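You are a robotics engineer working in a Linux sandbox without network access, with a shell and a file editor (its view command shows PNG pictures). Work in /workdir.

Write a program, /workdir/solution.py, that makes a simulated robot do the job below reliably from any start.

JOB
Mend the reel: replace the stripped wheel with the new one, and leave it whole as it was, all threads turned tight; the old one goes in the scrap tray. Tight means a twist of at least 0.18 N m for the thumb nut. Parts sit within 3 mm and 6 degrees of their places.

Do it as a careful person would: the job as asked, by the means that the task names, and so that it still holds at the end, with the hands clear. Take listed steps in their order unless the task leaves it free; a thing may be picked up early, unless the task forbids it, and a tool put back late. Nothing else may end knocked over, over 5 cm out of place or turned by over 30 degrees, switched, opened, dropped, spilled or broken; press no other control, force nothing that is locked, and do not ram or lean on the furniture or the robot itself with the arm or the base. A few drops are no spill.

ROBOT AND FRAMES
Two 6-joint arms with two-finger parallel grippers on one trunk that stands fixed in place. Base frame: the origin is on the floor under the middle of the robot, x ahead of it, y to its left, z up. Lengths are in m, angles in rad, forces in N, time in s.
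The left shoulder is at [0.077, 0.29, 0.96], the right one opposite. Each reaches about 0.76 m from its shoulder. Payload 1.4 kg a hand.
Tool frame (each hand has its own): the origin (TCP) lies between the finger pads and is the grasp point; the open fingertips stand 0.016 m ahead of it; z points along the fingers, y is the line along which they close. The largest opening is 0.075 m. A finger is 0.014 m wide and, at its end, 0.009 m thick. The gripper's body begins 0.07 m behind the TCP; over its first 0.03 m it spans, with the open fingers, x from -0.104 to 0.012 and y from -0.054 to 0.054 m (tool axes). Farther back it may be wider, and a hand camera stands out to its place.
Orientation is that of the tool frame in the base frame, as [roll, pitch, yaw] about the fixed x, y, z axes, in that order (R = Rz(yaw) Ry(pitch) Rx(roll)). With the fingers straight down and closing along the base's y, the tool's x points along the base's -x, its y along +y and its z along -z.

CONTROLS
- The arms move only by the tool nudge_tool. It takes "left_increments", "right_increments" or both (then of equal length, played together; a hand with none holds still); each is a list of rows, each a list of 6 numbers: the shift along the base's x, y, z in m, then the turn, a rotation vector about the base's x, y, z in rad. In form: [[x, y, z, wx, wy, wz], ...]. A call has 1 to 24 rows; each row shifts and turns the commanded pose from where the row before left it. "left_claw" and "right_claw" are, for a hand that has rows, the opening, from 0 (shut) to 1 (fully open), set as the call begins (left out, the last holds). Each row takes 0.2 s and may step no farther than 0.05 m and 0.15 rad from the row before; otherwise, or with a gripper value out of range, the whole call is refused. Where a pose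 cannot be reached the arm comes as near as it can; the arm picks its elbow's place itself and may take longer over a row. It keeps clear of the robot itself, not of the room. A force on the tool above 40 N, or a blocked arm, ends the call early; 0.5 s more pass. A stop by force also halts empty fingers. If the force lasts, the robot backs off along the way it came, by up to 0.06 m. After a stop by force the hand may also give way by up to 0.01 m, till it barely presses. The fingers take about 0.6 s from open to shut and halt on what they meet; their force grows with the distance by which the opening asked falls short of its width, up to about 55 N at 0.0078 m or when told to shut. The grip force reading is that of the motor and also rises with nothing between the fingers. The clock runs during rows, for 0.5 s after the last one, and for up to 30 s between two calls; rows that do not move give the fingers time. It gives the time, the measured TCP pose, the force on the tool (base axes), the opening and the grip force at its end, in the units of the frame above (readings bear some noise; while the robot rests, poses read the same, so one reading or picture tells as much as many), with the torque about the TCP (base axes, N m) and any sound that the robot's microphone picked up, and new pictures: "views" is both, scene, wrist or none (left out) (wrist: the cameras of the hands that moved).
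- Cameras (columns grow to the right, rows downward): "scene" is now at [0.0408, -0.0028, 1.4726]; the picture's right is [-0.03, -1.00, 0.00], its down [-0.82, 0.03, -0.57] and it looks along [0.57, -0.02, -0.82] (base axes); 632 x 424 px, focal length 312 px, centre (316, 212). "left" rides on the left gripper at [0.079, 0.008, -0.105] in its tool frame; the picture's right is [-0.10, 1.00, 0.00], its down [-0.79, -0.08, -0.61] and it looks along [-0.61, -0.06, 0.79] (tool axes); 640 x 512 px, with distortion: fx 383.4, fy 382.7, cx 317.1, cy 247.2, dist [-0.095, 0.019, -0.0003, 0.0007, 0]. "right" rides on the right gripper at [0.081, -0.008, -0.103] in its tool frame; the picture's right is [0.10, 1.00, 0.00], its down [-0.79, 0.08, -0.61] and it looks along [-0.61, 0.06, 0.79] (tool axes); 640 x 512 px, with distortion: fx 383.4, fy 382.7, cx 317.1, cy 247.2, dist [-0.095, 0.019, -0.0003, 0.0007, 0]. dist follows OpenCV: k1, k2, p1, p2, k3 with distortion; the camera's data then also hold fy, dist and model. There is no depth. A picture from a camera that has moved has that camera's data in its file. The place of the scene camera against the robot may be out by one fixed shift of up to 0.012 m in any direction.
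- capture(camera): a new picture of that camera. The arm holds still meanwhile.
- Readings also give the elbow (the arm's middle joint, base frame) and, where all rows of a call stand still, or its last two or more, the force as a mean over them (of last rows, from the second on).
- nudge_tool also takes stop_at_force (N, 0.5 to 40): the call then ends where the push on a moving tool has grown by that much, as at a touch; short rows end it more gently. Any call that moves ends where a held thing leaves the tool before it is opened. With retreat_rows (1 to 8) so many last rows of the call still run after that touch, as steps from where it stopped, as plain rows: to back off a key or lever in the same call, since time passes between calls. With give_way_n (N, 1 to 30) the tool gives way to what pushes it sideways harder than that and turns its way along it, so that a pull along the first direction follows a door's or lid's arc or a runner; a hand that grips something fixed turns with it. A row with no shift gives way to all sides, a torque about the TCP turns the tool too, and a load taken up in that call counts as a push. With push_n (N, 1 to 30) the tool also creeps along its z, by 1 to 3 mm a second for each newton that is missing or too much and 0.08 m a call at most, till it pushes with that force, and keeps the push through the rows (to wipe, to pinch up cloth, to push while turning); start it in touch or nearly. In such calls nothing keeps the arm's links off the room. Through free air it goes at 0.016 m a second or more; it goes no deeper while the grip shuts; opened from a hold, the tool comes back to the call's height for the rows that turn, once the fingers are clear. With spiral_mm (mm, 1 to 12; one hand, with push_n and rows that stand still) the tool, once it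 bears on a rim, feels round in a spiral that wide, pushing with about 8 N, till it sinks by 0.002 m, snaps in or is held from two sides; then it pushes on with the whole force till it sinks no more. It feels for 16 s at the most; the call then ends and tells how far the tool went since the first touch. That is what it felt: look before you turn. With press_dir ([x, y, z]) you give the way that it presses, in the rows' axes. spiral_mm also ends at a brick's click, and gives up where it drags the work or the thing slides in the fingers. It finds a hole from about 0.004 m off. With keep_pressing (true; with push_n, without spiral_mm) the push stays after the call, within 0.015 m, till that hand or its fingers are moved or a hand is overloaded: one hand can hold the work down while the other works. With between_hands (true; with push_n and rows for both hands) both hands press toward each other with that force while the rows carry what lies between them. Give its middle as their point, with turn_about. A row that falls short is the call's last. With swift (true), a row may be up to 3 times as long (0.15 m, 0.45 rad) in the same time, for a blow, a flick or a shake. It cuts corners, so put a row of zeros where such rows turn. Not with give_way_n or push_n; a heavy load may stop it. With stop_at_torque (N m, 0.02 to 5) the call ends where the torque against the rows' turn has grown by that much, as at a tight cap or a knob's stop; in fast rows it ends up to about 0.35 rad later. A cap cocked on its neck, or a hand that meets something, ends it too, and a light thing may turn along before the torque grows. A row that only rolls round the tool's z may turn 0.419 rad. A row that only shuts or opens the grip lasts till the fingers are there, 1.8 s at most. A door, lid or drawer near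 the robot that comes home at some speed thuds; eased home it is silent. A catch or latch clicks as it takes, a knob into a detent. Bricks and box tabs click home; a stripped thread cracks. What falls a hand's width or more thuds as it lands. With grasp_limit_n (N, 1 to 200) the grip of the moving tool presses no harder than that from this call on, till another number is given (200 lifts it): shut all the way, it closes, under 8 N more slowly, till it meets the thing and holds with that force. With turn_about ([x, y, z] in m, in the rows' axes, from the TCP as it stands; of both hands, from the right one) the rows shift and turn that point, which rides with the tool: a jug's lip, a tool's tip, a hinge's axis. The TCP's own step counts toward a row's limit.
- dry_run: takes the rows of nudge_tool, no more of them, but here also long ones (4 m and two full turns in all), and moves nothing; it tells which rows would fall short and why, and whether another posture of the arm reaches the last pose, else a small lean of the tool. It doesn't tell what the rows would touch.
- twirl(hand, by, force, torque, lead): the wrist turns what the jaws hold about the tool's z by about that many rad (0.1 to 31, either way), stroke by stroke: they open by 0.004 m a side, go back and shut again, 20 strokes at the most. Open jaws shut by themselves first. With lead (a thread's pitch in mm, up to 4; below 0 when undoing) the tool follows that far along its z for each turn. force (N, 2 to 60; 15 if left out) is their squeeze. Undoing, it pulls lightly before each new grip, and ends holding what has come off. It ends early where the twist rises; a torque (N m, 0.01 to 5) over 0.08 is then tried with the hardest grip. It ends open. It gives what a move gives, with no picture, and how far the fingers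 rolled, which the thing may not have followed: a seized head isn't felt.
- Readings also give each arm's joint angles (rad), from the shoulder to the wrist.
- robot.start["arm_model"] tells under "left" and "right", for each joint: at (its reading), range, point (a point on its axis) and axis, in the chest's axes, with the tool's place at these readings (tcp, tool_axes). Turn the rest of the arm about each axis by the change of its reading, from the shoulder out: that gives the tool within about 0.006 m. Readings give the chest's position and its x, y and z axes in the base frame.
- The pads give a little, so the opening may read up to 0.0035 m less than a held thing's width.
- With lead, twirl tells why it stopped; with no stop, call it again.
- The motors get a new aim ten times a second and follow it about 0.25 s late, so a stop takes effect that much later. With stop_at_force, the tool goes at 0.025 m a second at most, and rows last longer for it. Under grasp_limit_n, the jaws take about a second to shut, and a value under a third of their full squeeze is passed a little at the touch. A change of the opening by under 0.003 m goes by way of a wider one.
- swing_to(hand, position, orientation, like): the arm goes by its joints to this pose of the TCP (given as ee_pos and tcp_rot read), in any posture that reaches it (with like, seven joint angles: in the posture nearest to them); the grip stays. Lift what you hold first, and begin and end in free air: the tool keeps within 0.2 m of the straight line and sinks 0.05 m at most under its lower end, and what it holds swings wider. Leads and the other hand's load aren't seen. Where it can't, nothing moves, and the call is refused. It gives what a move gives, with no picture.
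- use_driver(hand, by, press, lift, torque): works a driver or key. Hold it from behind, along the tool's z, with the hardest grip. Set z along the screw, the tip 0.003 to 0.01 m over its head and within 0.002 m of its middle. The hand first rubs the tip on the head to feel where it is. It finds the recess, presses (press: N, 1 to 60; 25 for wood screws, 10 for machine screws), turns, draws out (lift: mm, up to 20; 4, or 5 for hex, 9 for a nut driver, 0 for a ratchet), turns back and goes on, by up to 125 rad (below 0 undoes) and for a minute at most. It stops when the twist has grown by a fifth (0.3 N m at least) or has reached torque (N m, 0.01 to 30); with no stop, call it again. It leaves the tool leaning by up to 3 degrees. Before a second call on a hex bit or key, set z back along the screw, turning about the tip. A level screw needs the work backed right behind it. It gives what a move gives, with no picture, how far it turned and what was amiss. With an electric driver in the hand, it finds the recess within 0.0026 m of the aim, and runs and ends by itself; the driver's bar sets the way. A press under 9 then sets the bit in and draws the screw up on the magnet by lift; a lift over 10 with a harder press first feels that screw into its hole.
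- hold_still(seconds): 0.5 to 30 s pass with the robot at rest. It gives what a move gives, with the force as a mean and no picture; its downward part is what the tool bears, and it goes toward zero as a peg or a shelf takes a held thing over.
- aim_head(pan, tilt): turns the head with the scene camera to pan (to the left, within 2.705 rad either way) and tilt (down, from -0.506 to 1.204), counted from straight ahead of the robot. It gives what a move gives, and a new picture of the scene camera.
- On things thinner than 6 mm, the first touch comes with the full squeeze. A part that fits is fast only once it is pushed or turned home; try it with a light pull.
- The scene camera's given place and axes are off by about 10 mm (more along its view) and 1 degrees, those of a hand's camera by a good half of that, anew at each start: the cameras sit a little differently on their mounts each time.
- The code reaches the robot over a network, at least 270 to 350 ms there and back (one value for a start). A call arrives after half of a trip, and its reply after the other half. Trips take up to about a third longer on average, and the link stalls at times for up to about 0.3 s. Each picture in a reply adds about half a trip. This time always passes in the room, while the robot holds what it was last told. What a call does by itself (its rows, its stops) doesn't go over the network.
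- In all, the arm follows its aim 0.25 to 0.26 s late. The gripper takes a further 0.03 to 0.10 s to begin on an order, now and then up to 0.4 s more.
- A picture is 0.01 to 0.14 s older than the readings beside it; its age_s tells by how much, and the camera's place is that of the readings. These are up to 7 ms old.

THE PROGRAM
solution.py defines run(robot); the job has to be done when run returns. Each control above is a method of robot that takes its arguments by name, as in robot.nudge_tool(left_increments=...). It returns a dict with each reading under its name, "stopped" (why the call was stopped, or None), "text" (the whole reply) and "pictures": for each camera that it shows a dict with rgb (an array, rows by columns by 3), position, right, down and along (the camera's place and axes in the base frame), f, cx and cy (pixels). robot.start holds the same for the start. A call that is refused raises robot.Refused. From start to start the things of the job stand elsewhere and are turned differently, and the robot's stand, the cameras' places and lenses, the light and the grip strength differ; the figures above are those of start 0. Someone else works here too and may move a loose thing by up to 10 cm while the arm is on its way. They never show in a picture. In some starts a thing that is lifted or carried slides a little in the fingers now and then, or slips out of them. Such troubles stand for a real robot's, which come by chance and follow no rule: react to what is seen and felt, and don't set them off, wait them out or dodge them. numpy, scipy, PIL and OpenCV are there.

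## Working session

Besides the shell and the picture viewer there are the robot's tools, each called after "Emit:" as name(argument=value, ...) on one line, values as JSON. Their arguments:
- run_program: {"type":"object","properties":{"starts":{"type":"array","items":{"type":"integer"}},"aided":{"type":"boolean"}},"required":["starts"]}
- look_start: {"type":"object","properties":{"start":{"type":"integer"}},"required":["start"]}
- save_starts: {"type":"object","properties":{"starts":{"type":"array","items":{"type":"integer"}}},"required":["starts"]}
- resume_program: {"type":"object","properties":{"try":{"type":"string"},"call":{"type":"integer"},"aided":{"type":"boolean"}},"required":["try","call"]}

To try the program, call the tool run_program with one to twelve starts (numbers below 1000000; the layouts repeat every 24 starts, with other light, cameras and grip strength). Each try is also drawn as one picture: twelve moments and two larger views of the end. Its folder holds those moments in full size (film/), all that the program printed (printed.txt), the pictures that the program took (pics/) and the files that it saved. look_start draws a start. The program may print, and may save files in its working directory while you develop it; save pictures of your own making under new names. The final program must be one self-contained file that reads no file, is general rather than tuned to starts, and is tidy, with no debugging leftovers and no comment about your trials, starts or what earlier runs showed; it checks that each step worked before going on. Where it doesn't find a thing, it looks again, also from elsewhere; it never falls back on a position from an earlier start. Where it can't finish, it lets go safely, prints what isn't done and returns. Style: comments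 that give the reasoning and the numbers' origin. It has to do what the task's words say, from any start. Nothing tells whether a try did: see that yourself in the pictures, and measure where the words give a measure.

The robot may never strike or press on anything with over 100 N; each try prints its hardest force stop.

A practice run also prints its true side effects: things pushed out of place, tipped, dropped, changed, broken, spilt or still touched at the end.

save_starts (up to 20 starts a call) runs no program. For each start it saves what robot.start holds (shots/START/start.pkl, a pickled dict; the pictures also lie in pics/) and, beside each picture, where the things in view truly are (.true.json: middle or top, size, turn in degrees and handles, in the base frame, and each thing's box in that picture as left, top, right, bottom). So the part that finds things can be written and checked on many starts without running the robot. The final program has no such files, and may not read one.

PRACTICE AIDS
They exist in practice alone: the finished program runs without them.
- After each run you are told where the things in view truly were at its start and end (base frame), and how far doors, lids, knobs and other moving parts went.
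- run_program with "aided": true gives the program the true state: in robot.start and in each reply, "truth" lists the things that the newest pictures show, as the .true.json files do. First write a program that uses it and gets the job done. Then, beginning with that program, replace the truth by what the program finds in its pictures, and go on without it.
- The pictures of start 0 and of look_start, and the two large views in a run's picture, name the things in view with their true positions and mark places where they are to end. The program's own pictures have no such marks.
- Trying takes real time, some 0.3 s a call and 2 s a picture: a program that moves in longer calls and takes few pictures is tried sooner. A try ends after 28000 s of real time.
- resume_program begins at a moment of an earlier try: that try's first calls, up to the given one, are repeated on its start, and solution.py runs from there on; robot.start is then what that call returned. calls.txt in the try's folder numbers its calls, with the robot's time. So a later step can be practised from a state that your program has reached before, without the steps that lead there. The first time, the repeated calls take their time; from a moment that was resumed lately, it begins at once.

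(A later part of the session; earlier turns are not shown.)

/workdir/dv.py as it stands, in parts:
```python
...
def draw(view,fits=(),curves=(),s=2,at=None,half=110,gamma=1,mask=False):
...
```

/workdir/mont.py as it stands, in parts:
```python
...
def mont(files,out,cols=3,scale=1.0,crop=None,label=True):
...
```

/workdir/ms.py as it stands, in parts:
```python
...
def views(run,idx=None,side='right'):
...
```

View /workdir/v/a.png

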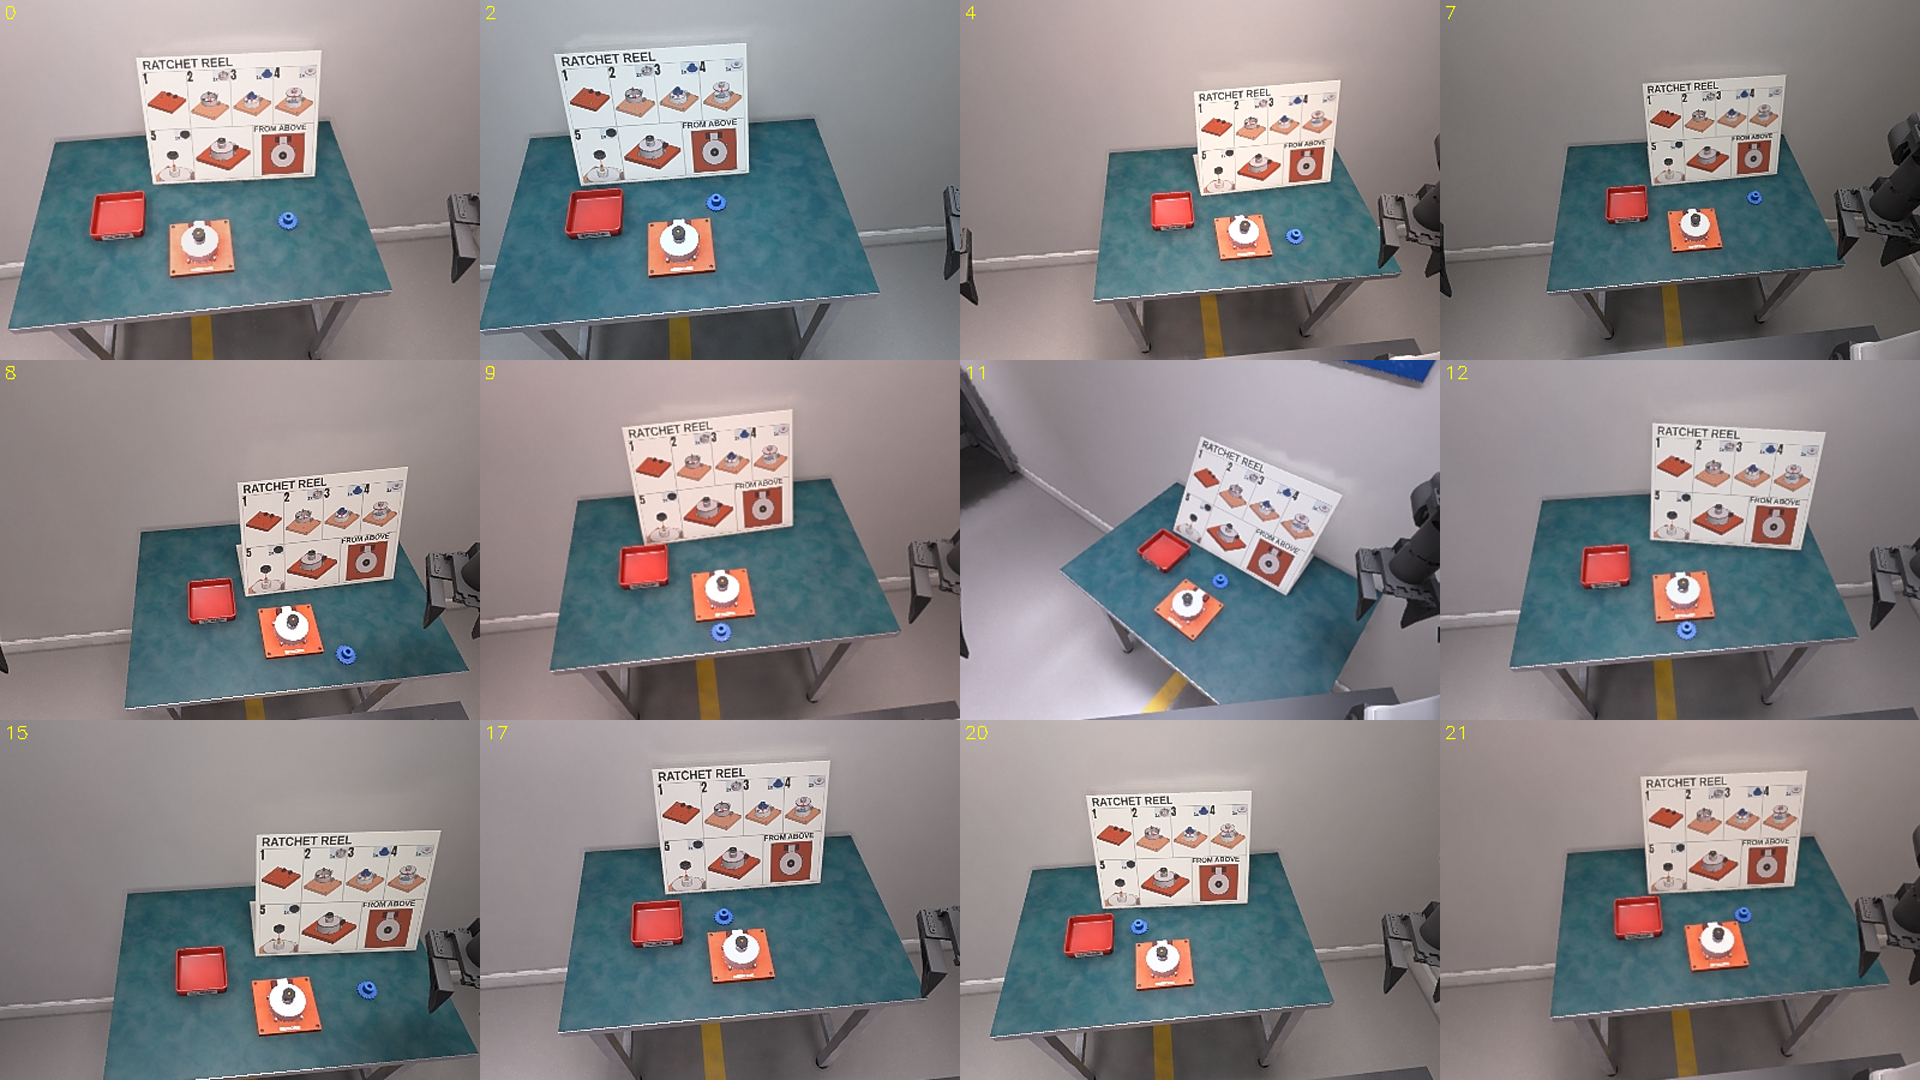

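View /workdir/v/b.png

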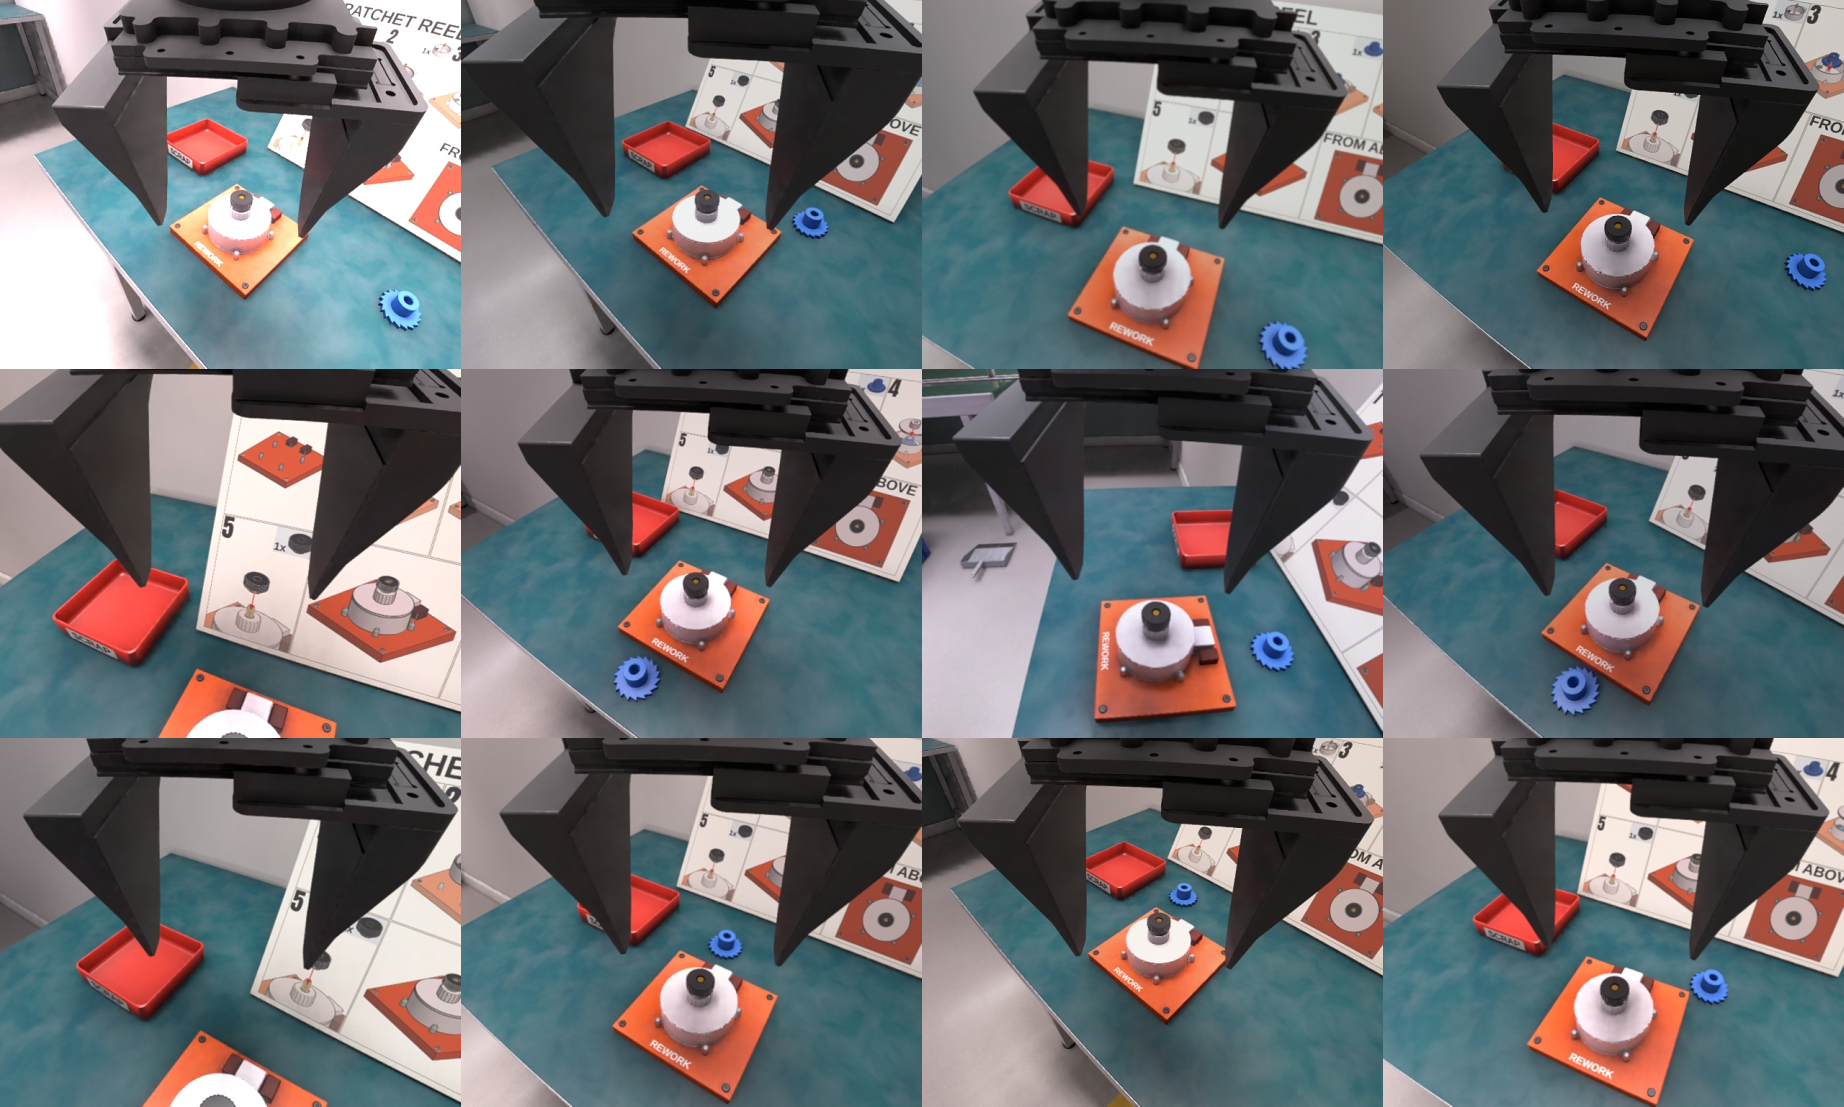

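```bash
cd /workdir; ls; cat src/a_geom.py
```

```text
ba1.py
build.sh
camu.py
cs5.pkl
dv.py
ex
fing.pkl
fing.py
fing2.py
fr.pkl
fr.py
kin.py
lib.py
meas.py
mont.py
ms.py
o5.pkl
pics
runs
shots
solution.py
src
start0
t1.py
t2.py
t3.py
tab.py
v
import cv2
import numpy as np
from scipy import ndimage
from scipy.spatial.transform import Rotation

MM = 0.001
DEG = np.pi / 180
UP = np.array([0.0, 0.0, 1.0])
FINGERS_DOWN = np.diag([-1.0, 1.0, -1.0])


# ------------------------------------------------------------------------------ geometry

def turn(vector):
    return cv2.Rodrigues(np.asarray(vector, float))[0]


def turn_of(matrix):
    return Rotation.from_matrix(matrix).as_rotvec()


def pose(rotation=np.eye(3), place=(0, 0, 0)):
    result = np.eye(4)
    result[:3, :3], result[:3, 3] = rotation, place
    return result


def inverse(frame):
    return pose(frame[:3, :3].T, -frame[:3, :3].T @ frame[:3, 3])


def carry(frame, points):
    return np.asarray(points, float) @ frame[:3, :3].T + frame[:3, 3]


def gap(goal, now):
    """Shift and turn (six numbers, outer axes) that lead from one pose to another."""
    return np.r_[goal[:3, 3] - now[:3, 3], turn_of(goal[:3, :3] @ now[:3, :3].T)]


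def moved(frame, step):
    return pose(turn(step[3:]) @ frame[:3, :3], frame[:3, 3] + step[:3])


def unit(vectors):
    vectors = np.asarray(vectors, float)
    return vectors / np.maximum(np.linalg.norm(vectors, axis=-1, keepdims=True), 1e-12)


def squared_up(matrix):
    return Rotation.from_matrix(matrix).as_matrix()


def wrapped(angle):
    return (angle + np.pi) % (2 * np.pi) - np.pi


def heading(angle):
    return np.stack([np.cos(angle), np.sin(angle), np.zeros_like(angle)], -1)


class Chain:
    """Kinematics of one arm, from the robot's own arm model."""

    def __init__(self, start, side):
        model = start["arm_model"][side]
        self.used = [i for i, (low, high) in enumerate(model["range"]) if high > low]
        self.zero = np.array(model["at"])[self.used]
        self.low, self.high = np.array(model["range"])[self.used].T
        self.points = np.array(model["point"])[self.used] + start["chest position"]
        self.axes = unit(np.array(model["axis"])[self.used])
        self.tool = pose(squared_up(np.array(model["tool_axes"]).T),
                         np.add(model["tcp"], start["chest position"]))

    def forward(self, joints):
        """Tool pose, and the place and direction of every joint's axis."""
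        frame, points, axes = np.eye(4), [], []
        for axis, point, angle in zip(self.axes, self.points, joints - self.zero):
            points.append(carry(frame, point))
            axes.append(frame[:3, :3] @ axis)
            rotation = turn(axis * angle)
            frame = frame @ pose(rotation, point - rotation @ point)
        return frame @ self.tool, np.array(points), np.array(axes)

    def tool_at(self, joints):
        return self.forward(joints)[0]

    def jacobian(self, joints):
        tool, points, axes = self.forward(joints)
        return tool, np.hstack([np.cross(axes, tool[:3, 3] - points), axes]).T

    def solve(self, goal, joints):
        """Joint angles for a pose, range ignored; None where the arm is too short."""
        joints = np.array(joints, float)
        for _ in range(50):
            tool, jacobian = self.jacobian(joints)
            error = gap(goal, tool)
            if np.abs(error).max() < 1e-6:
                return joints
            step = np.linalg.solve(jacobian.T @ jacobian + 1e-6 * np.eye(6), jacobian.T @ error)
            joints += step * min(1.0, 0.3 / np.abs(step).max())
        return None

    def slack(self, joints):
        """Angle left to the nearest end of any joint's range."""
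        return -1.0 if joints is None else np.minimum(joints - self.low, self.high - joints).min()


class View:
    """A picture with its lens and the camera's pose (x right, y down, z along the view)."""

    def __init__(self, picture, frame=None):
        self.rgb = np.asarray(picture["rgb"])[..., :3].astype(np.float32)
        self.height, self.width = self.rgb.shape[:2]
        self.lens = np.array([[picture["f"], 0, picture["cx"]],
                              [0, picture.get("fy", picture["f"]), picture["cy"]], [0, 0, 1.0]])
        self.distortion = np.array(picture.get("dist", np.zeros(5)), float)
        axes = np.array([picture["right"], picture["down"], picture["along"]]).T
        self.frame = pose(squared_up(axes), picture["position"]) if frame is None else frame
        self.hidden = np.zeros((self.height, self.width), np.uint8)

    @property
    def eye(self):
        return self.frame[:3, 3]

    def project(self, points):
        local = (np.asarray(points, float) - self.eye) @ self.frame[:3, :3]
        depth = np.maximum(local[..., 2], 1e-3)
        x, y = local[..., 0] / depth, local[..., 1] / depth
        k1, k2, p1, p2, k3 = self.distortion
        r2 = np.minimum(x * x + y * y, 2.0)  # the polynomial holds only near the picture
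        bend = 1 + r2 * (k1 + r2 * (k2 + r2 * k3))
        u = x * bend + 2 * p1 * x * y + p2 * (r2 + 2 * x * x)
        v = y * bend + 2 * p2 * x * y + p1 * (r2 + 2 * y * y)
        return np.stack([u * self.lens[0, 0] + self.lens[0, 2],
                         v * self.lens[1, 1] + self.lens[1, 2]], -1)

    def on_level(self, pixels, height):
        """Where the rays of these pixels meet a horizontal plane."""
        flat = cv2.undistortPoints(np.array(pixels, float).reshape(-1, 1, 2), self.lens,
                                   self.distortion).reshape(-1, 2)
        rays = np.c_[flat, np.ones(len(flat))] @ self.frame[:3, :3].T
        return self.eye + rays * ((height - self.eye[2]) / np.minimum(rays[:, 2], -1e-3))[:, None]

    def shows(self, pixels, border=3):
        u, v = np.moveaxis(np.round(pixels).astype(int), -1, 0)
        inside = (u >= border) & (u < self.width - border) & (v >= border) & (v < self.height - border)
        return inside & (self.hidden[v.clip(0, self.height - 1), u.clip(0, self.width - 1)] == 0)

    def paint(self, mask, points, grow=0):
        """Marks the outline of the convex body with these corners in a mask."""
        hull = cv2.convexHull(np.round(self.project(points).clip(-4000, 4000)).astype(np.int32))
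        cv2.fillConvexPoly(mask, hull, 1)
        if grow:
            cv2.polylines(mask, [hull], True, 1, 2 * grow)
        return mask

    def mask_of(self, points, grow=0):
        return self.paint(np.zeros_like(self.hidden), points, grow)

    def hide(self, points, grow=3):
        self.paint(self.hidden, points, grow)


def sample(image, pixels):
    return ndimage.map_coordinates(image, [pixels[..., 1], pixels[..., 0]], order=1, mode="nearest")


# ------------------------------------------------------------------------------ fitting outlines

class Edge:
    """Points along an edge of a model, in the model's own frame.

    along is the edge's direction and across points to the side on which image is darker. An edge
    that is not signed may have its darker side either way. least is the weakest step, in grey
    levels per pixel, that counts as the edge.
    """

    def __init__(self, points, along, across, image, signed=True, least=3.0, scatter=0.4):
        self.points, self.along, self.across = points, along, across
        self.image, self.signed, self.least, self.scatter = image, signed, least, scatter

    def only(self, keep):
        return Edge(self.points[keep], self.along[keep], self.across[keep], self.image,
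                    self.signed, self.least, self.scatter)

    def in_picture(self, view, frame):
        pixels = view.project(carry(frame, self.points))
        tangent = view.project(carry(frame, self.points + 1e-4 * self.along)) - pixels
        side = view.project(carry(frame, self.points + 1e-4 * self.across)) - pixels
        normals = unit(tangent[:, ::-1] * [-1, 1])
        return pixels, normals * np.sign((normals * side).sum(1))[:, None]

    def search(self, view, frame, reach):
        """The strongest step across each point within reach pixels, to a fraction of a pixel."""
        pixels, normals = self.in_picture(view, frame)
        offsets = np.arange(-reach - 1, reach + 1.01, 0.25)
        profile = sample(self.image, pixels[:, None] + offsets[:, None] * normals[:, None])
        step = ndimage.gaussian_filter1d(profile[:, :-4] - profile[:, 4:], 1.5, axis=1)
        step = step if self.signed else np.abs(step)
        rows, best = np.arange(len(step)), step[:, 1:-1].argmax(1) + 1
        before, peak, after = (step[rows, best + k] for k in (-1, 0, 1))
        bow = np.minimum(before - 2 * peak + after, -1e-9)
        found = pixels + (offsets[best + 2] + 0.25 * (0.5 * (before - after) / bow).clip(-1, 1))[:, None] * normals
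        visible = view.shows(pixels)
        good = visible & view.shows(found) & (peak > self.least) & (peak >= np.maximum(before, after))
        return found, normals, visible, good


def line_edge(start, end, across, count, image, **options):
    start, end = np.asarray(start, float), np.asarray(end, float)
    share = 0.08 + 0.84 * (np.arange(count)[:, None] + 0.5) / count  # corners are rounded
    return Edge(start + share * (end - start), np.tile(unit(end - start), (count, 1)),
                np.tile(across, (count, 1)), image, **options)


def round_edge(radius, height, count, image, centre=(0, 0), arc=(0, 2 * np.pi), sign=1, **options):
    """A level circle; sign is 1 where image is brighter inside it and -1 where outside."""
    radial = heading(arc[0] + (arc[1] - arc[0]) * (np.arange(count) + 0.5) / count)
    return Edge(radius * radial + [*centre, height], np.cross(UP, radial), sign * radial, image,
                **options)


def cylinder(radius, low, high, centre=(0, 0)):
    ring = radius * heading(np.linspace(0, 2 * np.pi, 24, endpoint=False)) + [*centre, 0]
    return np.r_[ring + low * UP, ring + high * UP]


def box(xs, ys, zs):
    return np.array([[x, y, z] for x in xs for y in ys for z in zs], float)


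class Fit:
    """Pose of a model whose edges lie on the picture's edges.

    edges_at(frame) gives the edges that can be seen with the model at that pose. The pose may leave
    the guess by spread (one sigma; shift and turn in the model's axes, about pivot). The search
    narrows through reaches, and edges that disagree with the rest lose their weight.
    """

    def __init__(self, view, edges_at, guess, spread, reaches, start=None, pivot=(0, 0, 0)):
        spread, pivot = np.asarray(spread, float), np.asarray(pivot, float)

        def frame_of(x):
            rotation = turn(x[3:])
            return guess @ pose(rotation, x[:3] + pivot - rotation @ pivot)

        x = np.zeros(6)
        if start is not None:
            offset = inverse(guess) @ start
            x = np.r_[carry(offset, pivot) - pivot, turn_of(offset[:3, :3])]
        for reach in reaches:
            edges = [edge for edge in edges_at(frame_of(x)) if len(edge.points)]
            found, normals, visible, good = (np.concatenate(column) for column in
                                             zip(*(edge.search(view, frame_of(x), reach) for edge in edges)))
            points = np.concatenate([edge.points for edge in edges])
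            scatter = np.concatenate([np.full(len(edge.points), edge.scatter) for edge in edges])

            def misfit(y):
                return ((view.project(carry(frame_of(y), points)) - found) * normals).sum(1)

            slopes = np.stack([(misfit(x + 1e-6 * axis) - misfit(x)) / 1e-6 for axis in np.eye(6)], 1)
            for ease in (1.0, 0.6, 0.3, 0.2, 0.2):
                error = misfit(x)
                weights = good / (1 + (error / np.maximum(ease * reach, scatter)) ** 2) ** 2 / scatter ** 2
                stiffness = slopes.T @ (slopes * weights[:, None]) + np.diag(spread ** -2)
                x = x - np.linalg.solve(stiffness, slopes.T @ (weights * error) + x / spread ** 2)
        agrees = good & (np.abs(misfit(x)) < 2.5 * scatter)
        self.frame, self.covariance = frame_of(x), np.linalg.inv(stiffness)
        self.count, self.share = int(agrees.sum()), agrees.sum() / max(visible.sum(), 1)
        self.strain = np.linalg.norm(x / spread)
        self.found, self.agrees = found[good], agrees[good]


def best_shift(view, edges, frame, shifts, cap=6.0):
    """The frame, moved by that one of shifts (outer axes) at which the edges show best."""
    score = np.zeros(len(shifts))
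    slopes = {}
    for edge in edges:
        if id(edge.image) not in slopes:
            smooth = cv2.GaussianBlur(edge.image, (0, 0), 1.5)
            slopes[id(edge.image)] = [cv2.Sobel(smooth, cv2.CV_32F, *order) / -8 for order in ((1, 0), (0, 1))]
        by_u, by_v = slopes[id(edge.image)]
        normals = edge.in_picture(view, frame)[1]
        pixels = view.project(carry(frame, edge.points)[None] + shifts[:, None])
        u, v = np.moveaxis(np.round(pixels).astype(int).clip(0, [view.width - 1, view.height - 1]), -1, 0)
        step = by_u[v, u] * normals[:, 0] + by_v[v, u] * normals[:, 1]
        step = step if edge.signed else np.abs(step)
        score += (step.clip(-cap, cap) * view.shows(pixels)).sum(1)
    return moved(frame, np.r_[shifts[score.argmax()], 0, 0, 0])


def lattice(*halves_and_steps):
    axes = [np.arange(-half, half + 1e-9, step) for half, step in halves_and_steps]
    return np.stack(np.meshgrid(*axes, indexing="ij"), -1).reshape(-1, len(axes))
```

```bash
cd /workdir; cat src/b_models.py; cat ex/arm0.py; cat ex/e1.py; cat dv.py ms.py mont.py
```

```text
# ------------------------------------------------------------------------------ the gripper

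# Outline of the two fingers as the right hand's camera sees them (tool axes, jaws shut), triangulated
# from pictures at several openings. The left hand is its mirror image.
FINGER_OUTLINES = (
    (1, np.array([[6.7, 25.9, -57.8], [6.3, 7.0, -11.8], [6.2, 2.45, 14.6], [5.95, 0.0, 15.65],
                  [-5.1, 0.0, 15.6], [-17.5, -0.15, 1.1], [-36.4, 1.35, -18.85]]) * MM,
     (12, 8, 1, 4, 4, 9)),
    (-1, np.array([[3.8, -25.1, -59.9], [6.0, -23.4, -49.6], [6.05, -7.5, -11.8], [5.85, -2.9, 14.85],
                   [6.2, -0.2, 15.7], [-4.75, -0.05, 15.2], [-17.45, -0.1, 1.65],
                   [-35.5, -1.35, -18.15]]) * MM,
     (3, 12, 8, 1, 4, 4, 9)))
FINGERTIP = 16 * MM
FULL_OPENING = 75 * MM


def finger_outlines(side, opening):
    mirror = [1, -1, 1] if side == "left" else [1, 1, 1]
    return [((corners + [0, sign * opening / 2, 0]) * mirror, counts)
            for sign, corners, counts in FINGER_OUTLINES]


def design_seat(side):
    """The hand camera's pose in the tool frame as drawn; each one really sits about 5 mm off."""
    sign = 1 if side == "left" else -1
    along, right = np.array([-0.6094, -0.0597 * sign, 0.7906]), np.array([-0.0975 * sign, 0.9952, 0])
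    return pose(squared_up(np.array([right, np.cross(along, right), along]).T),
                [0.0795, 0.0078 * sign, -0.1046])


def find_seat(picture, side, opening, known=None):
    """Fits the dark fingers' outline; gives the camera's true pose in the tool frame, and the fit."""
    view = View(picture, design_seat(side))
    darkness = -16 * np.sqrt(view.rgb.max(-1))
    edges = []
    for corners, counts in finger_outlines(side, opening):
        middle = corners[[1, -2]].mean(0)
        for start, end, count in zip(corners, corners[1:], counts):
            across = np.cross(end - start, start - view.eye)
            across *= np.sign(across @ (start - middle))
            edges.append(line_edge(start, end, unit(across), count, darkness, least=5, scatter=0.25))
    if known is None:
        shifts = lattice((15 * MM, 0.75 * MM), (15 * MM, 0.75 * MM), (22 * MM, 2 * MM))
        start = best_shift(view, [edge.only(slice(None, None, 2)) for edge in edges], np.eye(4),
                           shifts @ view.frame[:3, :3].T, cap=5)
    else:
        start = view.frame @ inverse(known)
    fit = Fit(view, lambda frame: edges, np.eye(4), [6 * MM] * 3 + [0.45 * DEG] * 3, (6, 4, 2, 2),
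              start=start, pivot=view.eye)
    return inverse(fit.frame) @ view.frame, fit


def hide_gripper(view, tool, side, opening):
    for corners, _ in finger_outlines(side, opening):
        root = corners[[0, -1]] + [[0, 0, -5 * MM], [-25 * MM, 0, -30 * MM]]
        pixels = view.project(carry(tool, np.r_[root[:1], corners, root[1:]]))
        outline = [np.round(pixels).astype(np.int32)]
        cv2.fillPoly(view.hidden, outline, 1)
        cv2.polylines(view.hidden, outline, True, 1, 5)
    view.hide(carry(tool, box((-0.09, 0.012), (-0.07, 0.07), (-0.1, -0.055))))


# ------------------------------------------------------------------------------ the jig

# The jig's frame stands on the bench under the reel's post, with x toward the case's lug. All
# measures are from pictures of the parts, scaled by the lid's 80 mm.
PLATE_X, PLATE_Y, PLATE_TOP = (-62 * MM, 72 * MM), (-70 * MM, 70 * MM), 14 * MM
SCREWS = [(x * MM, y * MM) for x in (-54, 64) for y in (-62, 62)]
SCREW_RADIUS, SCREW_RISE = 3.9 * MM, 0.7 * MM
CASE_RADIUS, CASE_TOP = 40 * MM, 43 * MM


def plate_edges(view):
    """The plate's rim and screws. In red the plate's top outshines its flanks, bench and screws."""
    red = np.ascontiguousarray(view.rgb[..., 0])
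    corners = np.array([[PLATE_X[i], PLATE_Y[k], PLATE_TOP] for i, k in ((0, 0), (1, 0), (1, 1), (0, 1))])
    edges = [line_edge(a, b, unit(np.cross(b - a, UP)), 24, red, least=8)
             for a, b in zip(corners, np.roll(corners, -1, 0))]
    return edges + [round_edge(SCREW_RADIUS, PLATE_TOP + SCREW_RISE, 12, red, centre, sign=-1, least=8,
                               scatter=0.3) for centre in SCREWS]



import pickle
np.set_printoptions(precision=2,suppress=True,linewidth=200)
LOG=[]
def rpose(r,h): return pose(Rotation.from_euler('xyz',r[h+'_tcp_rot']).as_matrix(),r[h+'_ee_pos'])
class Arm:
    PLAY=np.array([4,11,7,4,4,6])*1e-3
    def __init__(s,robot,side,start):
        s.robot,s.side=robot,side; s.chain=Chain(start,side); s.play=np.zeros(6); s.error=np.zeros(6); s.note(robot.start)
        s.seat=find_seat(start['pictures'][side],side,0.075)[0]; s.off=np.zeros(6); s.fixes=[]; s.res=np.zeros(6)
    def note(s,r):
        s.reply=r; h=s.side
        q0=np.array(r[h+'_joint angles'])[s.chain.used]; T,J=s.chain.jacobian(q0); w=np.r_[[1/1e-4]*3,[1/6e-4]*3]
        A=np.r_[J*w[:,None],np.eye(6)/7e-4]; b=np.r_[gap(rpose(r,h),T)*w,np.zeros(6)]
        s.q=q0+np.linalg.lstsq(A,b,rcond=None)[0]; s.read=s.chain.tool_at(s.q); s.width=r[h+'_width']
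    @property
    def tool(s): return moved(s.chain.tool_at(s.q+s.off),s.res)
    def joints_for(s,p,q): return s.chain.solve(moved(p,-s.res),q+s.off)-s.off
    def learn(s,true):
        s.fixes.append((s.q,true)); x=np.zeros(9); W=np.r_[[1/0.0007]*3,[1/0.002]*3]; P=np.r_[np.array([.5,.7,.7,2,2,3])*DEG,[.008]*3]
        for it in range(3):
            A=[np.diag(1/P)];b=[-x/P]
            for q,t in s.fixes[-12:]:
                T,J=s.chain.jacobian(q+x[:6]); e=gap(t,T); e[:3]-=x[6:]
                A.append(np.c_[J,np.eye(6)[:,:3]]*W[:,None]); b.append(e*W)
            x=x+np.linalg.lstsq(np.vstack(A),np.concatenate(b),rcond=None)[0]
        s.off=x[:6]; s.res=gap(true,s.chain.tool_at(s.q+s.off)); s.error=gap(true,s.read); s.x=x
    def call(s,name,**k):
        r=getattr(s.robot,name)(**k); LOG.append((name,s.side,k,r,s.error.copy()))
        if s.side+'_ee_pos' in r: s.note(r)
        if r['stopped'] or name not in ('nudge_tool','capture') or 'push_n' in k: print(len(LOG),name,r['stopped'],[l for l in r['text'].split('\n') if not l.startswith(('left_','right_','chest','head','clock'))])
        return r
    def rows(s,rows,claw=None,**k):
        kw={s.side+'_increments':[[float(x) for x in r] for r in rows]}
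        if claw is not None: kw[s.side+'_claw']=claw
        q0=s.q; aim=s.chain.tool_at(s.q+s.play)
        r=s.call('nudge_tool',**kw,**k)
        for row in rows: aim=moved(aim,np.array(row,float))
        qa=s.chain.solve(aim,s.q)
        if qa is not None: s.play=np.clip(qa-s.q,-s.PLAY,s.PLAY)
        return r
    def go(s,goal,step=0.025,**k):
        g=gap(goal,s.tool)
        n=int(max(np.ceil(np.linalg.norm(g[:3])/step),np.ceil(np.linalg.norm(g[3:])/0.1),2))
        return s.path([moved(s.tool,g*i/n) for i in range(1,n+1)],**k)
    def path(s,poses,rest=1,wait=0,**k):
        q=s.q; play=s.play.copy(); aim=s.chain.tool_at(q+play); rows=[np.zeros(6)]*wait; last=q.copy()
        for p in poses:
            q=s.joints_for(p,q)
            if s.chain.slack(q)<0.01: print('slack',q)
            mv=np.abs(q-last)>0.0006
            play=np.where(mv,np.sign(q-last)*s.PLAY,play); last=np.where(mv,q,last)
            nxt=s.chain.tool_at(last+play); rows.append(gap(nxt,aim)); aim=nxt
        rows+= [np.zeros(6)]*rest
        while len(rows)>24: s.rows(rows[:24]); rows=rows[24:]
        return s.rows(rows,**k)
    def settle(s,goal,n=4,tol=0.0005,**k):
        for i in range(n):
            s.go(goal,**k); g=gap(goal,s.tool); print('  settle',g[:3]*1000,g[3:]/DEG)
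            if np.linalg.norm(g[:3])<tol and np.linalg.norm(g[3:])<0.5*DEG: break
    def jaws(s,w,**k):
        return s.rows([np.zeros(6)]*4,claw=w/0.075,**k)
    def look(s):
        r=s.call('capture',camera=s.side); LOG[-1]=LOG[-1]+(s.reply,)
        v=View(r['pictures'][s.side],s.tool@s.seat); return v
    def fix(s,jig,wide=False):
        v=s.look(); hide_gripper(v,s.tool,s.side,s.width); E=plate_edges(v); best=None
        for yaw in ((-6,-3,0,3,6) if wide else (0,)):
            g=jig@pose(turn([0,0,yaw*DEG]))
            st=best_shift(v,E,g,lattice((0.025,0.001),(0.025,0.001),(0.015,0.005)) if wide else lattice((0.004,0.001),(0.004,0.001),(0.004,0.002)))
            f=Fit(v,lambda fr:E,jig,[0.02]*3+[0.08]*3,(12,8,5,3) if wide else (6,4,3),start=st)
            if best is None or f.count>best.count: best=f
        f=best
        v.hide(carry(f.frame,cylinder(0.041,0.014,0.047)));v.hide(carry(f.frame,cylinder(0.014,0.04,0.077)));v.hide(carry(f.frame,box((0.04,0.064),(-.027,.027),(0.014,0.034))))
        f=Fit(v,lambda fr:E,jig,[0.02]*3+[0.08]*3,(3,2,2),start=f.frame)
        if f.count>30: s.learn(jig@inverse(f.frame)@s.tool)
        LOG[-1]=LOG[-1]+(s.tool@s.seat,)
        print('fix',f.count,round(f.share,2),s.res[:3]*1000,s.res[3:]/DEG,s.off/DEG)
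def at(p,yaw,R=FINGERS_DOWN): return pose(turn([0,0,yaw])@R,p)

def grip(p,yaw,lean,reach=0.0095):
    R=turn([0,0,yaw])@turn([0,-lean,0])@FINGERS_DOWN
    return pose(R,np.asarray(p)-R@[0,0,reach])
def tr(r,names=('reel case','reel lid','thumb nut','stripped wheel','new wheel')): return [(t['name'][-5:],t.get('centre'),t.get('yaw'),t.get('tilt')) for t in r.get('truth',[]) if t['name'] in names]
def run(robot):
    try: job(robot)
    finally: pickle.dump((robot.start,LOG),open('log.pkl','wb'))

def old_start(n): return pickle.load(open(f'/workdir/shots/{n}/start.pkl','rb'))
def preload(a,path,last=6):
    st,L=pickle.load(open(path,'rb')); keep=(a.reply,)
    for e in [e for e in L if e[0]=='capture' and len(e)>6 and e[1]==a.side][-last:]:
        a.note(e[5]); a.learn(e[6]@inverse(a.seat))
    a.note(keep[0])
def job(robot):
    c=np.array([t for t in robot.start['truth'] if t['name']=='reel lid'][0]['centre']); c[2]=0
    A={k:Arm(robot,k,robot.start) for k in ('left','right')}
    A['left'].go(at([0.25,0.38,1.0],0.3)); A['right'].note(A['left'].reply); A['right'].go(at([0.25,-0.38,1.0],-0.3))
    A['left'].note(A['right'].reply)
    A['left'].call('aim_head',pan=-0.1,tilt=0.95)
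    for h,sg in (('right',-1),('left',1)):
        a=A[h]; a.note(LOG[-1][3]); d=c[:2]-[0.06,sg*0.3]; az=np.arctan2(d[1],d[0]); r=np.linalg.norm(d)
        if r>0.58: continue
        L=(15 if r<0.5 else 25)*DEG
        a.go(grip(c+0.93*UP-heading(az)*(r-0.4),az,10*DEG),views='wrist')
        a.go(grip(c+0.87*UP,az,L),views='wrist')
        a.go(grip(c+0.86*UP,az+sg*70*DEG,L),views='wrist')
        a.go(grip(c+0.86*UP,az-sg*60*DEG,L),views='wrist')
        a.go(at([0.25,sg*0.38,1.0],sg*0.3))
from lib import *
import pickle,glob,json,time
from mont import mont
np.set_printoptions(precision=2,suppress=True,linewidth=200)
def rpose(r,h): return pose(Rotation.from_euler('xyz',r[h+'_tcp_rot']).as_matrix(),r[h+'_ee_pos'])
def draw(view,fits=(),curves=(),s=2,at=None,half=110,gamma=1,mask=False):
    rgb=255*(view.rgb/255)**gamma
    if mask: rgb=rgb*(1-0.4*view.hidden[...,None])
    im=cv2.resize(rgb.clip(0,255).astype(np.uint8),None,fx=s,fy=s,interpolation=cv2.INTER_CUBIC)
    P=lambda u:tuple(int(round(k)) for k in np.clip((u+0.5)*s-0.5,-1e4,1e4))
    for f in fits:
        if f is None: continue
        for u,a in zip(f.found,f.agrees): cv2.circle(im,P(u),1,(0,255,0) if a else (255,0,255),-1)
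    for C in curves:
        for u in view.project(C): cv2.circle(im,P(u),1,(255,255,0),-1)
    if at is not None:
        u=view.project(at).astype(int).clip(0,[view.width,view.height]); h=half
        im=np.pad(im,((h*s,h*s),(h*s,h*s),(0,0)))[u[1]*s:(u[1]+2*h)*s,u[0]*s:(u[0]+2*h)*s]
    im=im[...,::-1].copy()
    return cv2.rotate(im,cv2.ROTATE_180) if view.width==640 and view.height==512 else im
def ring(r,z,n=40,c=(0,0)): return r*heading(np.linspace(0,2*np.pi,n,endpoint=False))+[*c,z]
from dv import *
def views(run,idx=None,side='right'):
    st,L=pickle.load(open(f'runs/{run}/log.pkl','rb'))
    C=[e for e in L if e[0]=='capture' and len(e)>6]
    out=[]
    for i,e in enumerate(C):
        if idx is not None and i not in idx and i-len(C) not in idx: continue
        v=View(e[3]['pictures'][e[1]],e[6]); v.reply=e[5]; v.truth=e[3].get('truth'); out.append(v)
    return out
import sys,cv2,numpy as np
def mont(files,out,cols=3,scale=1.0,crop=None,label=True):
    ims=[]
    for f in files:
        im=cv2.imread(f) if isinstance(f,str) else f
        if crop: im=im[crop[1]:crop[3],crop[0]:crop[2]]
        im=cv2.resize(im,None,fx=scale,fy=scale,interpolation=cv2.INTER_CUBIC if scale>1 else cv2.INTER_AREA)
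        if label and isinstance(f,str): cv2.putText(im,'/'.join(f.split('/')[-3:]).replace('/pics','')[-34:],(3,14),0,0.45,(0,255,255),1)
        ims.append(im)
    h=max(i.shape[0] for i in ims);w=max(i.shape[1] for i in ims)
    rows=(len(ims)+cols-1)//cols
    M=np.zeros((rows*h,cols*w,3),np.uint8)
    for k,i in enumerate(ims): M[k//cols*h:k//cols*h+i.shape[0],k%cols*w:k%cols*w+i.shape[1]]=i
    cv2.imwrite(out,M)
if __name__=='__main__':
    import argparse
    p=argparse.ArgumentParser();p.add_argument('out');p.add_argument('files',nargs='+');p.add_argument('-c',type=int,default=3);p.add_argument('-s',type=float,default=1);p.add_argument('--crop',type=int,nargs=4)
    a=p.parse_args();mont(a.files,a.out,a.c,a.s,a.crop)
```

View /workdir/start0/pics/000_scene.png

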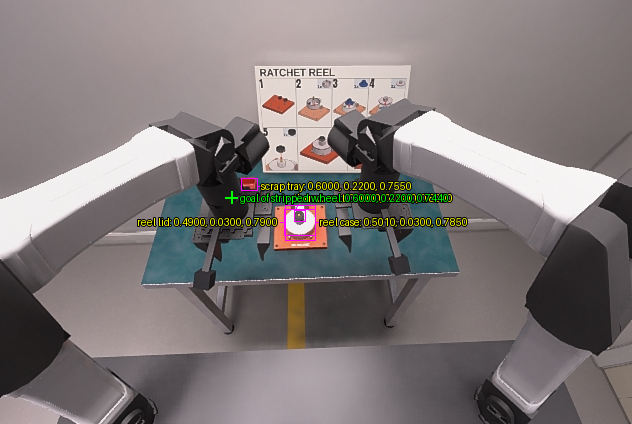

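```bash
cd /workdir; cat > t4.py <<'E'
from ms import *
V=views('012_start5',list(range(-9,0)))
mont([draw(v,s=1) for v in V],'v/a.png',3,1.0)
for v in V: print(v.eye, v.reply['right_width'])
print(json.dumps(V[-1].truth)[:3000])
E
python t4.py; cat shots/0/pics/*scene*.true.json | head -c 3000
```

```text
[ 0.31 -0.09  0.93] 0.0747
[ 0.33 -0.11  0.95] 0.0747
[ 0.36 -0.14  0.97] 0.0747
[ 0.29 -0.21  0.93] 0.0747
[ 0.32 -0.2   0.95] 0.0747
[ 0.35 -0.18  0.97] 0.0747
[ 0.38 -0.27  0.93] 0.0747
[ 0.38 -0.25  0.95] 0.0747
[ 0.39 -0.21  0.97] 0.0747
[{"name": "reel case", "centre": [0.4, -0.17, 0.785], "size": [0.08, 0.102, 0.062], "yaw": -90.0, "tilt": 0, "foot_top_z": [0.754, 0.816]}, {"name": "new wheel", "centre": [0.386, -0.32, 0.752], "size": [0.049, 0.049, 0.025], "yaw": 152.0, "tilt": 0, "foot_top_z": [0.74, 0.765]}, {"name": "reel lid", "centre": [0.508, -0.274, 0.751], "size": [0.08, 0.08, 0.023], "yaw": -86.0, "tilt": 0, "foot_top_z": [0.74, 0.763]}, {"name": "stripped wheel", "centre": [0.389, -0.17, 0.77], "size": [0.049, 0.049, 0.025], "yaw": -89.0, "tilt": 0, "foot_top_z": [0.758, 0.783]}, {"name": "scrap tray", "top": [0.5, 0.02, 0.744], "size": [0.114, 0.114], "yaw": -90.0}, {"name": "scrap tray", "centre": [0.5, 0.02, 0.755], "size": [0.12, 0.12, 0.03], "yaw": -90.0, "tilt": 0, "foot_top_z": [0.74, 0.77]}, {"name": "leaflet", "centre": [0.651, -0.281, 0.873], "size": [0.42, 0.193, 0.265], "yaw": -100.0, "tilt": 0, "foot_top_z": [0.74, 1.005]}]
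{"time_s": 0.0, "things": [{"name": "reel case", "centre": [0.501, 0.03, 0.785], "size": [0.08, 0.102, 0.062], "yaw": -90.0, "tilt": 0, "foot_top_z": [0.754, 0.816], "box": [285, 205, 315, 240]}, {"name": "new wheel", "centre": [0.548, -0.18, 0.752], "size": [0.049, 0.049, 0.025], "yaw": 139.0, "tilt": 0, "foot_top_z": [0.74, 0.765]}, {"name": "reel lid", "centre": [0.49, 0.03, 0.79], "size": [0.08, 0.08, 0.023], "yaw": -90.0, "tilt": 0, "foot_top_z": [0.779, 0.802], "box": [284, 209, 315, 235]}, {"name": "thumb nut", "centre": [0.49, 0.03, 0.809], "size": [0.028, 0.028, 0.015], "yaw": -90.0, "tilt": 0, "foot_top_z": [0.802, 0.817], "box": [294, 210, 305, 221]}, {"name": "scrap tray", "top": [0.6, 0.22, 0.744], "size": [0.114, 0.114], "yaw": -90.0}, {"name": "scrap tray", "centre": [0.6, 0.22, 0.755], "size": [0.12, 0.12, 0.03], "yaw": -90.0, "tilt": 0, "foot_top_z": [0.74, 0.77], "box": [241, 178, 257, 190]}]}
```

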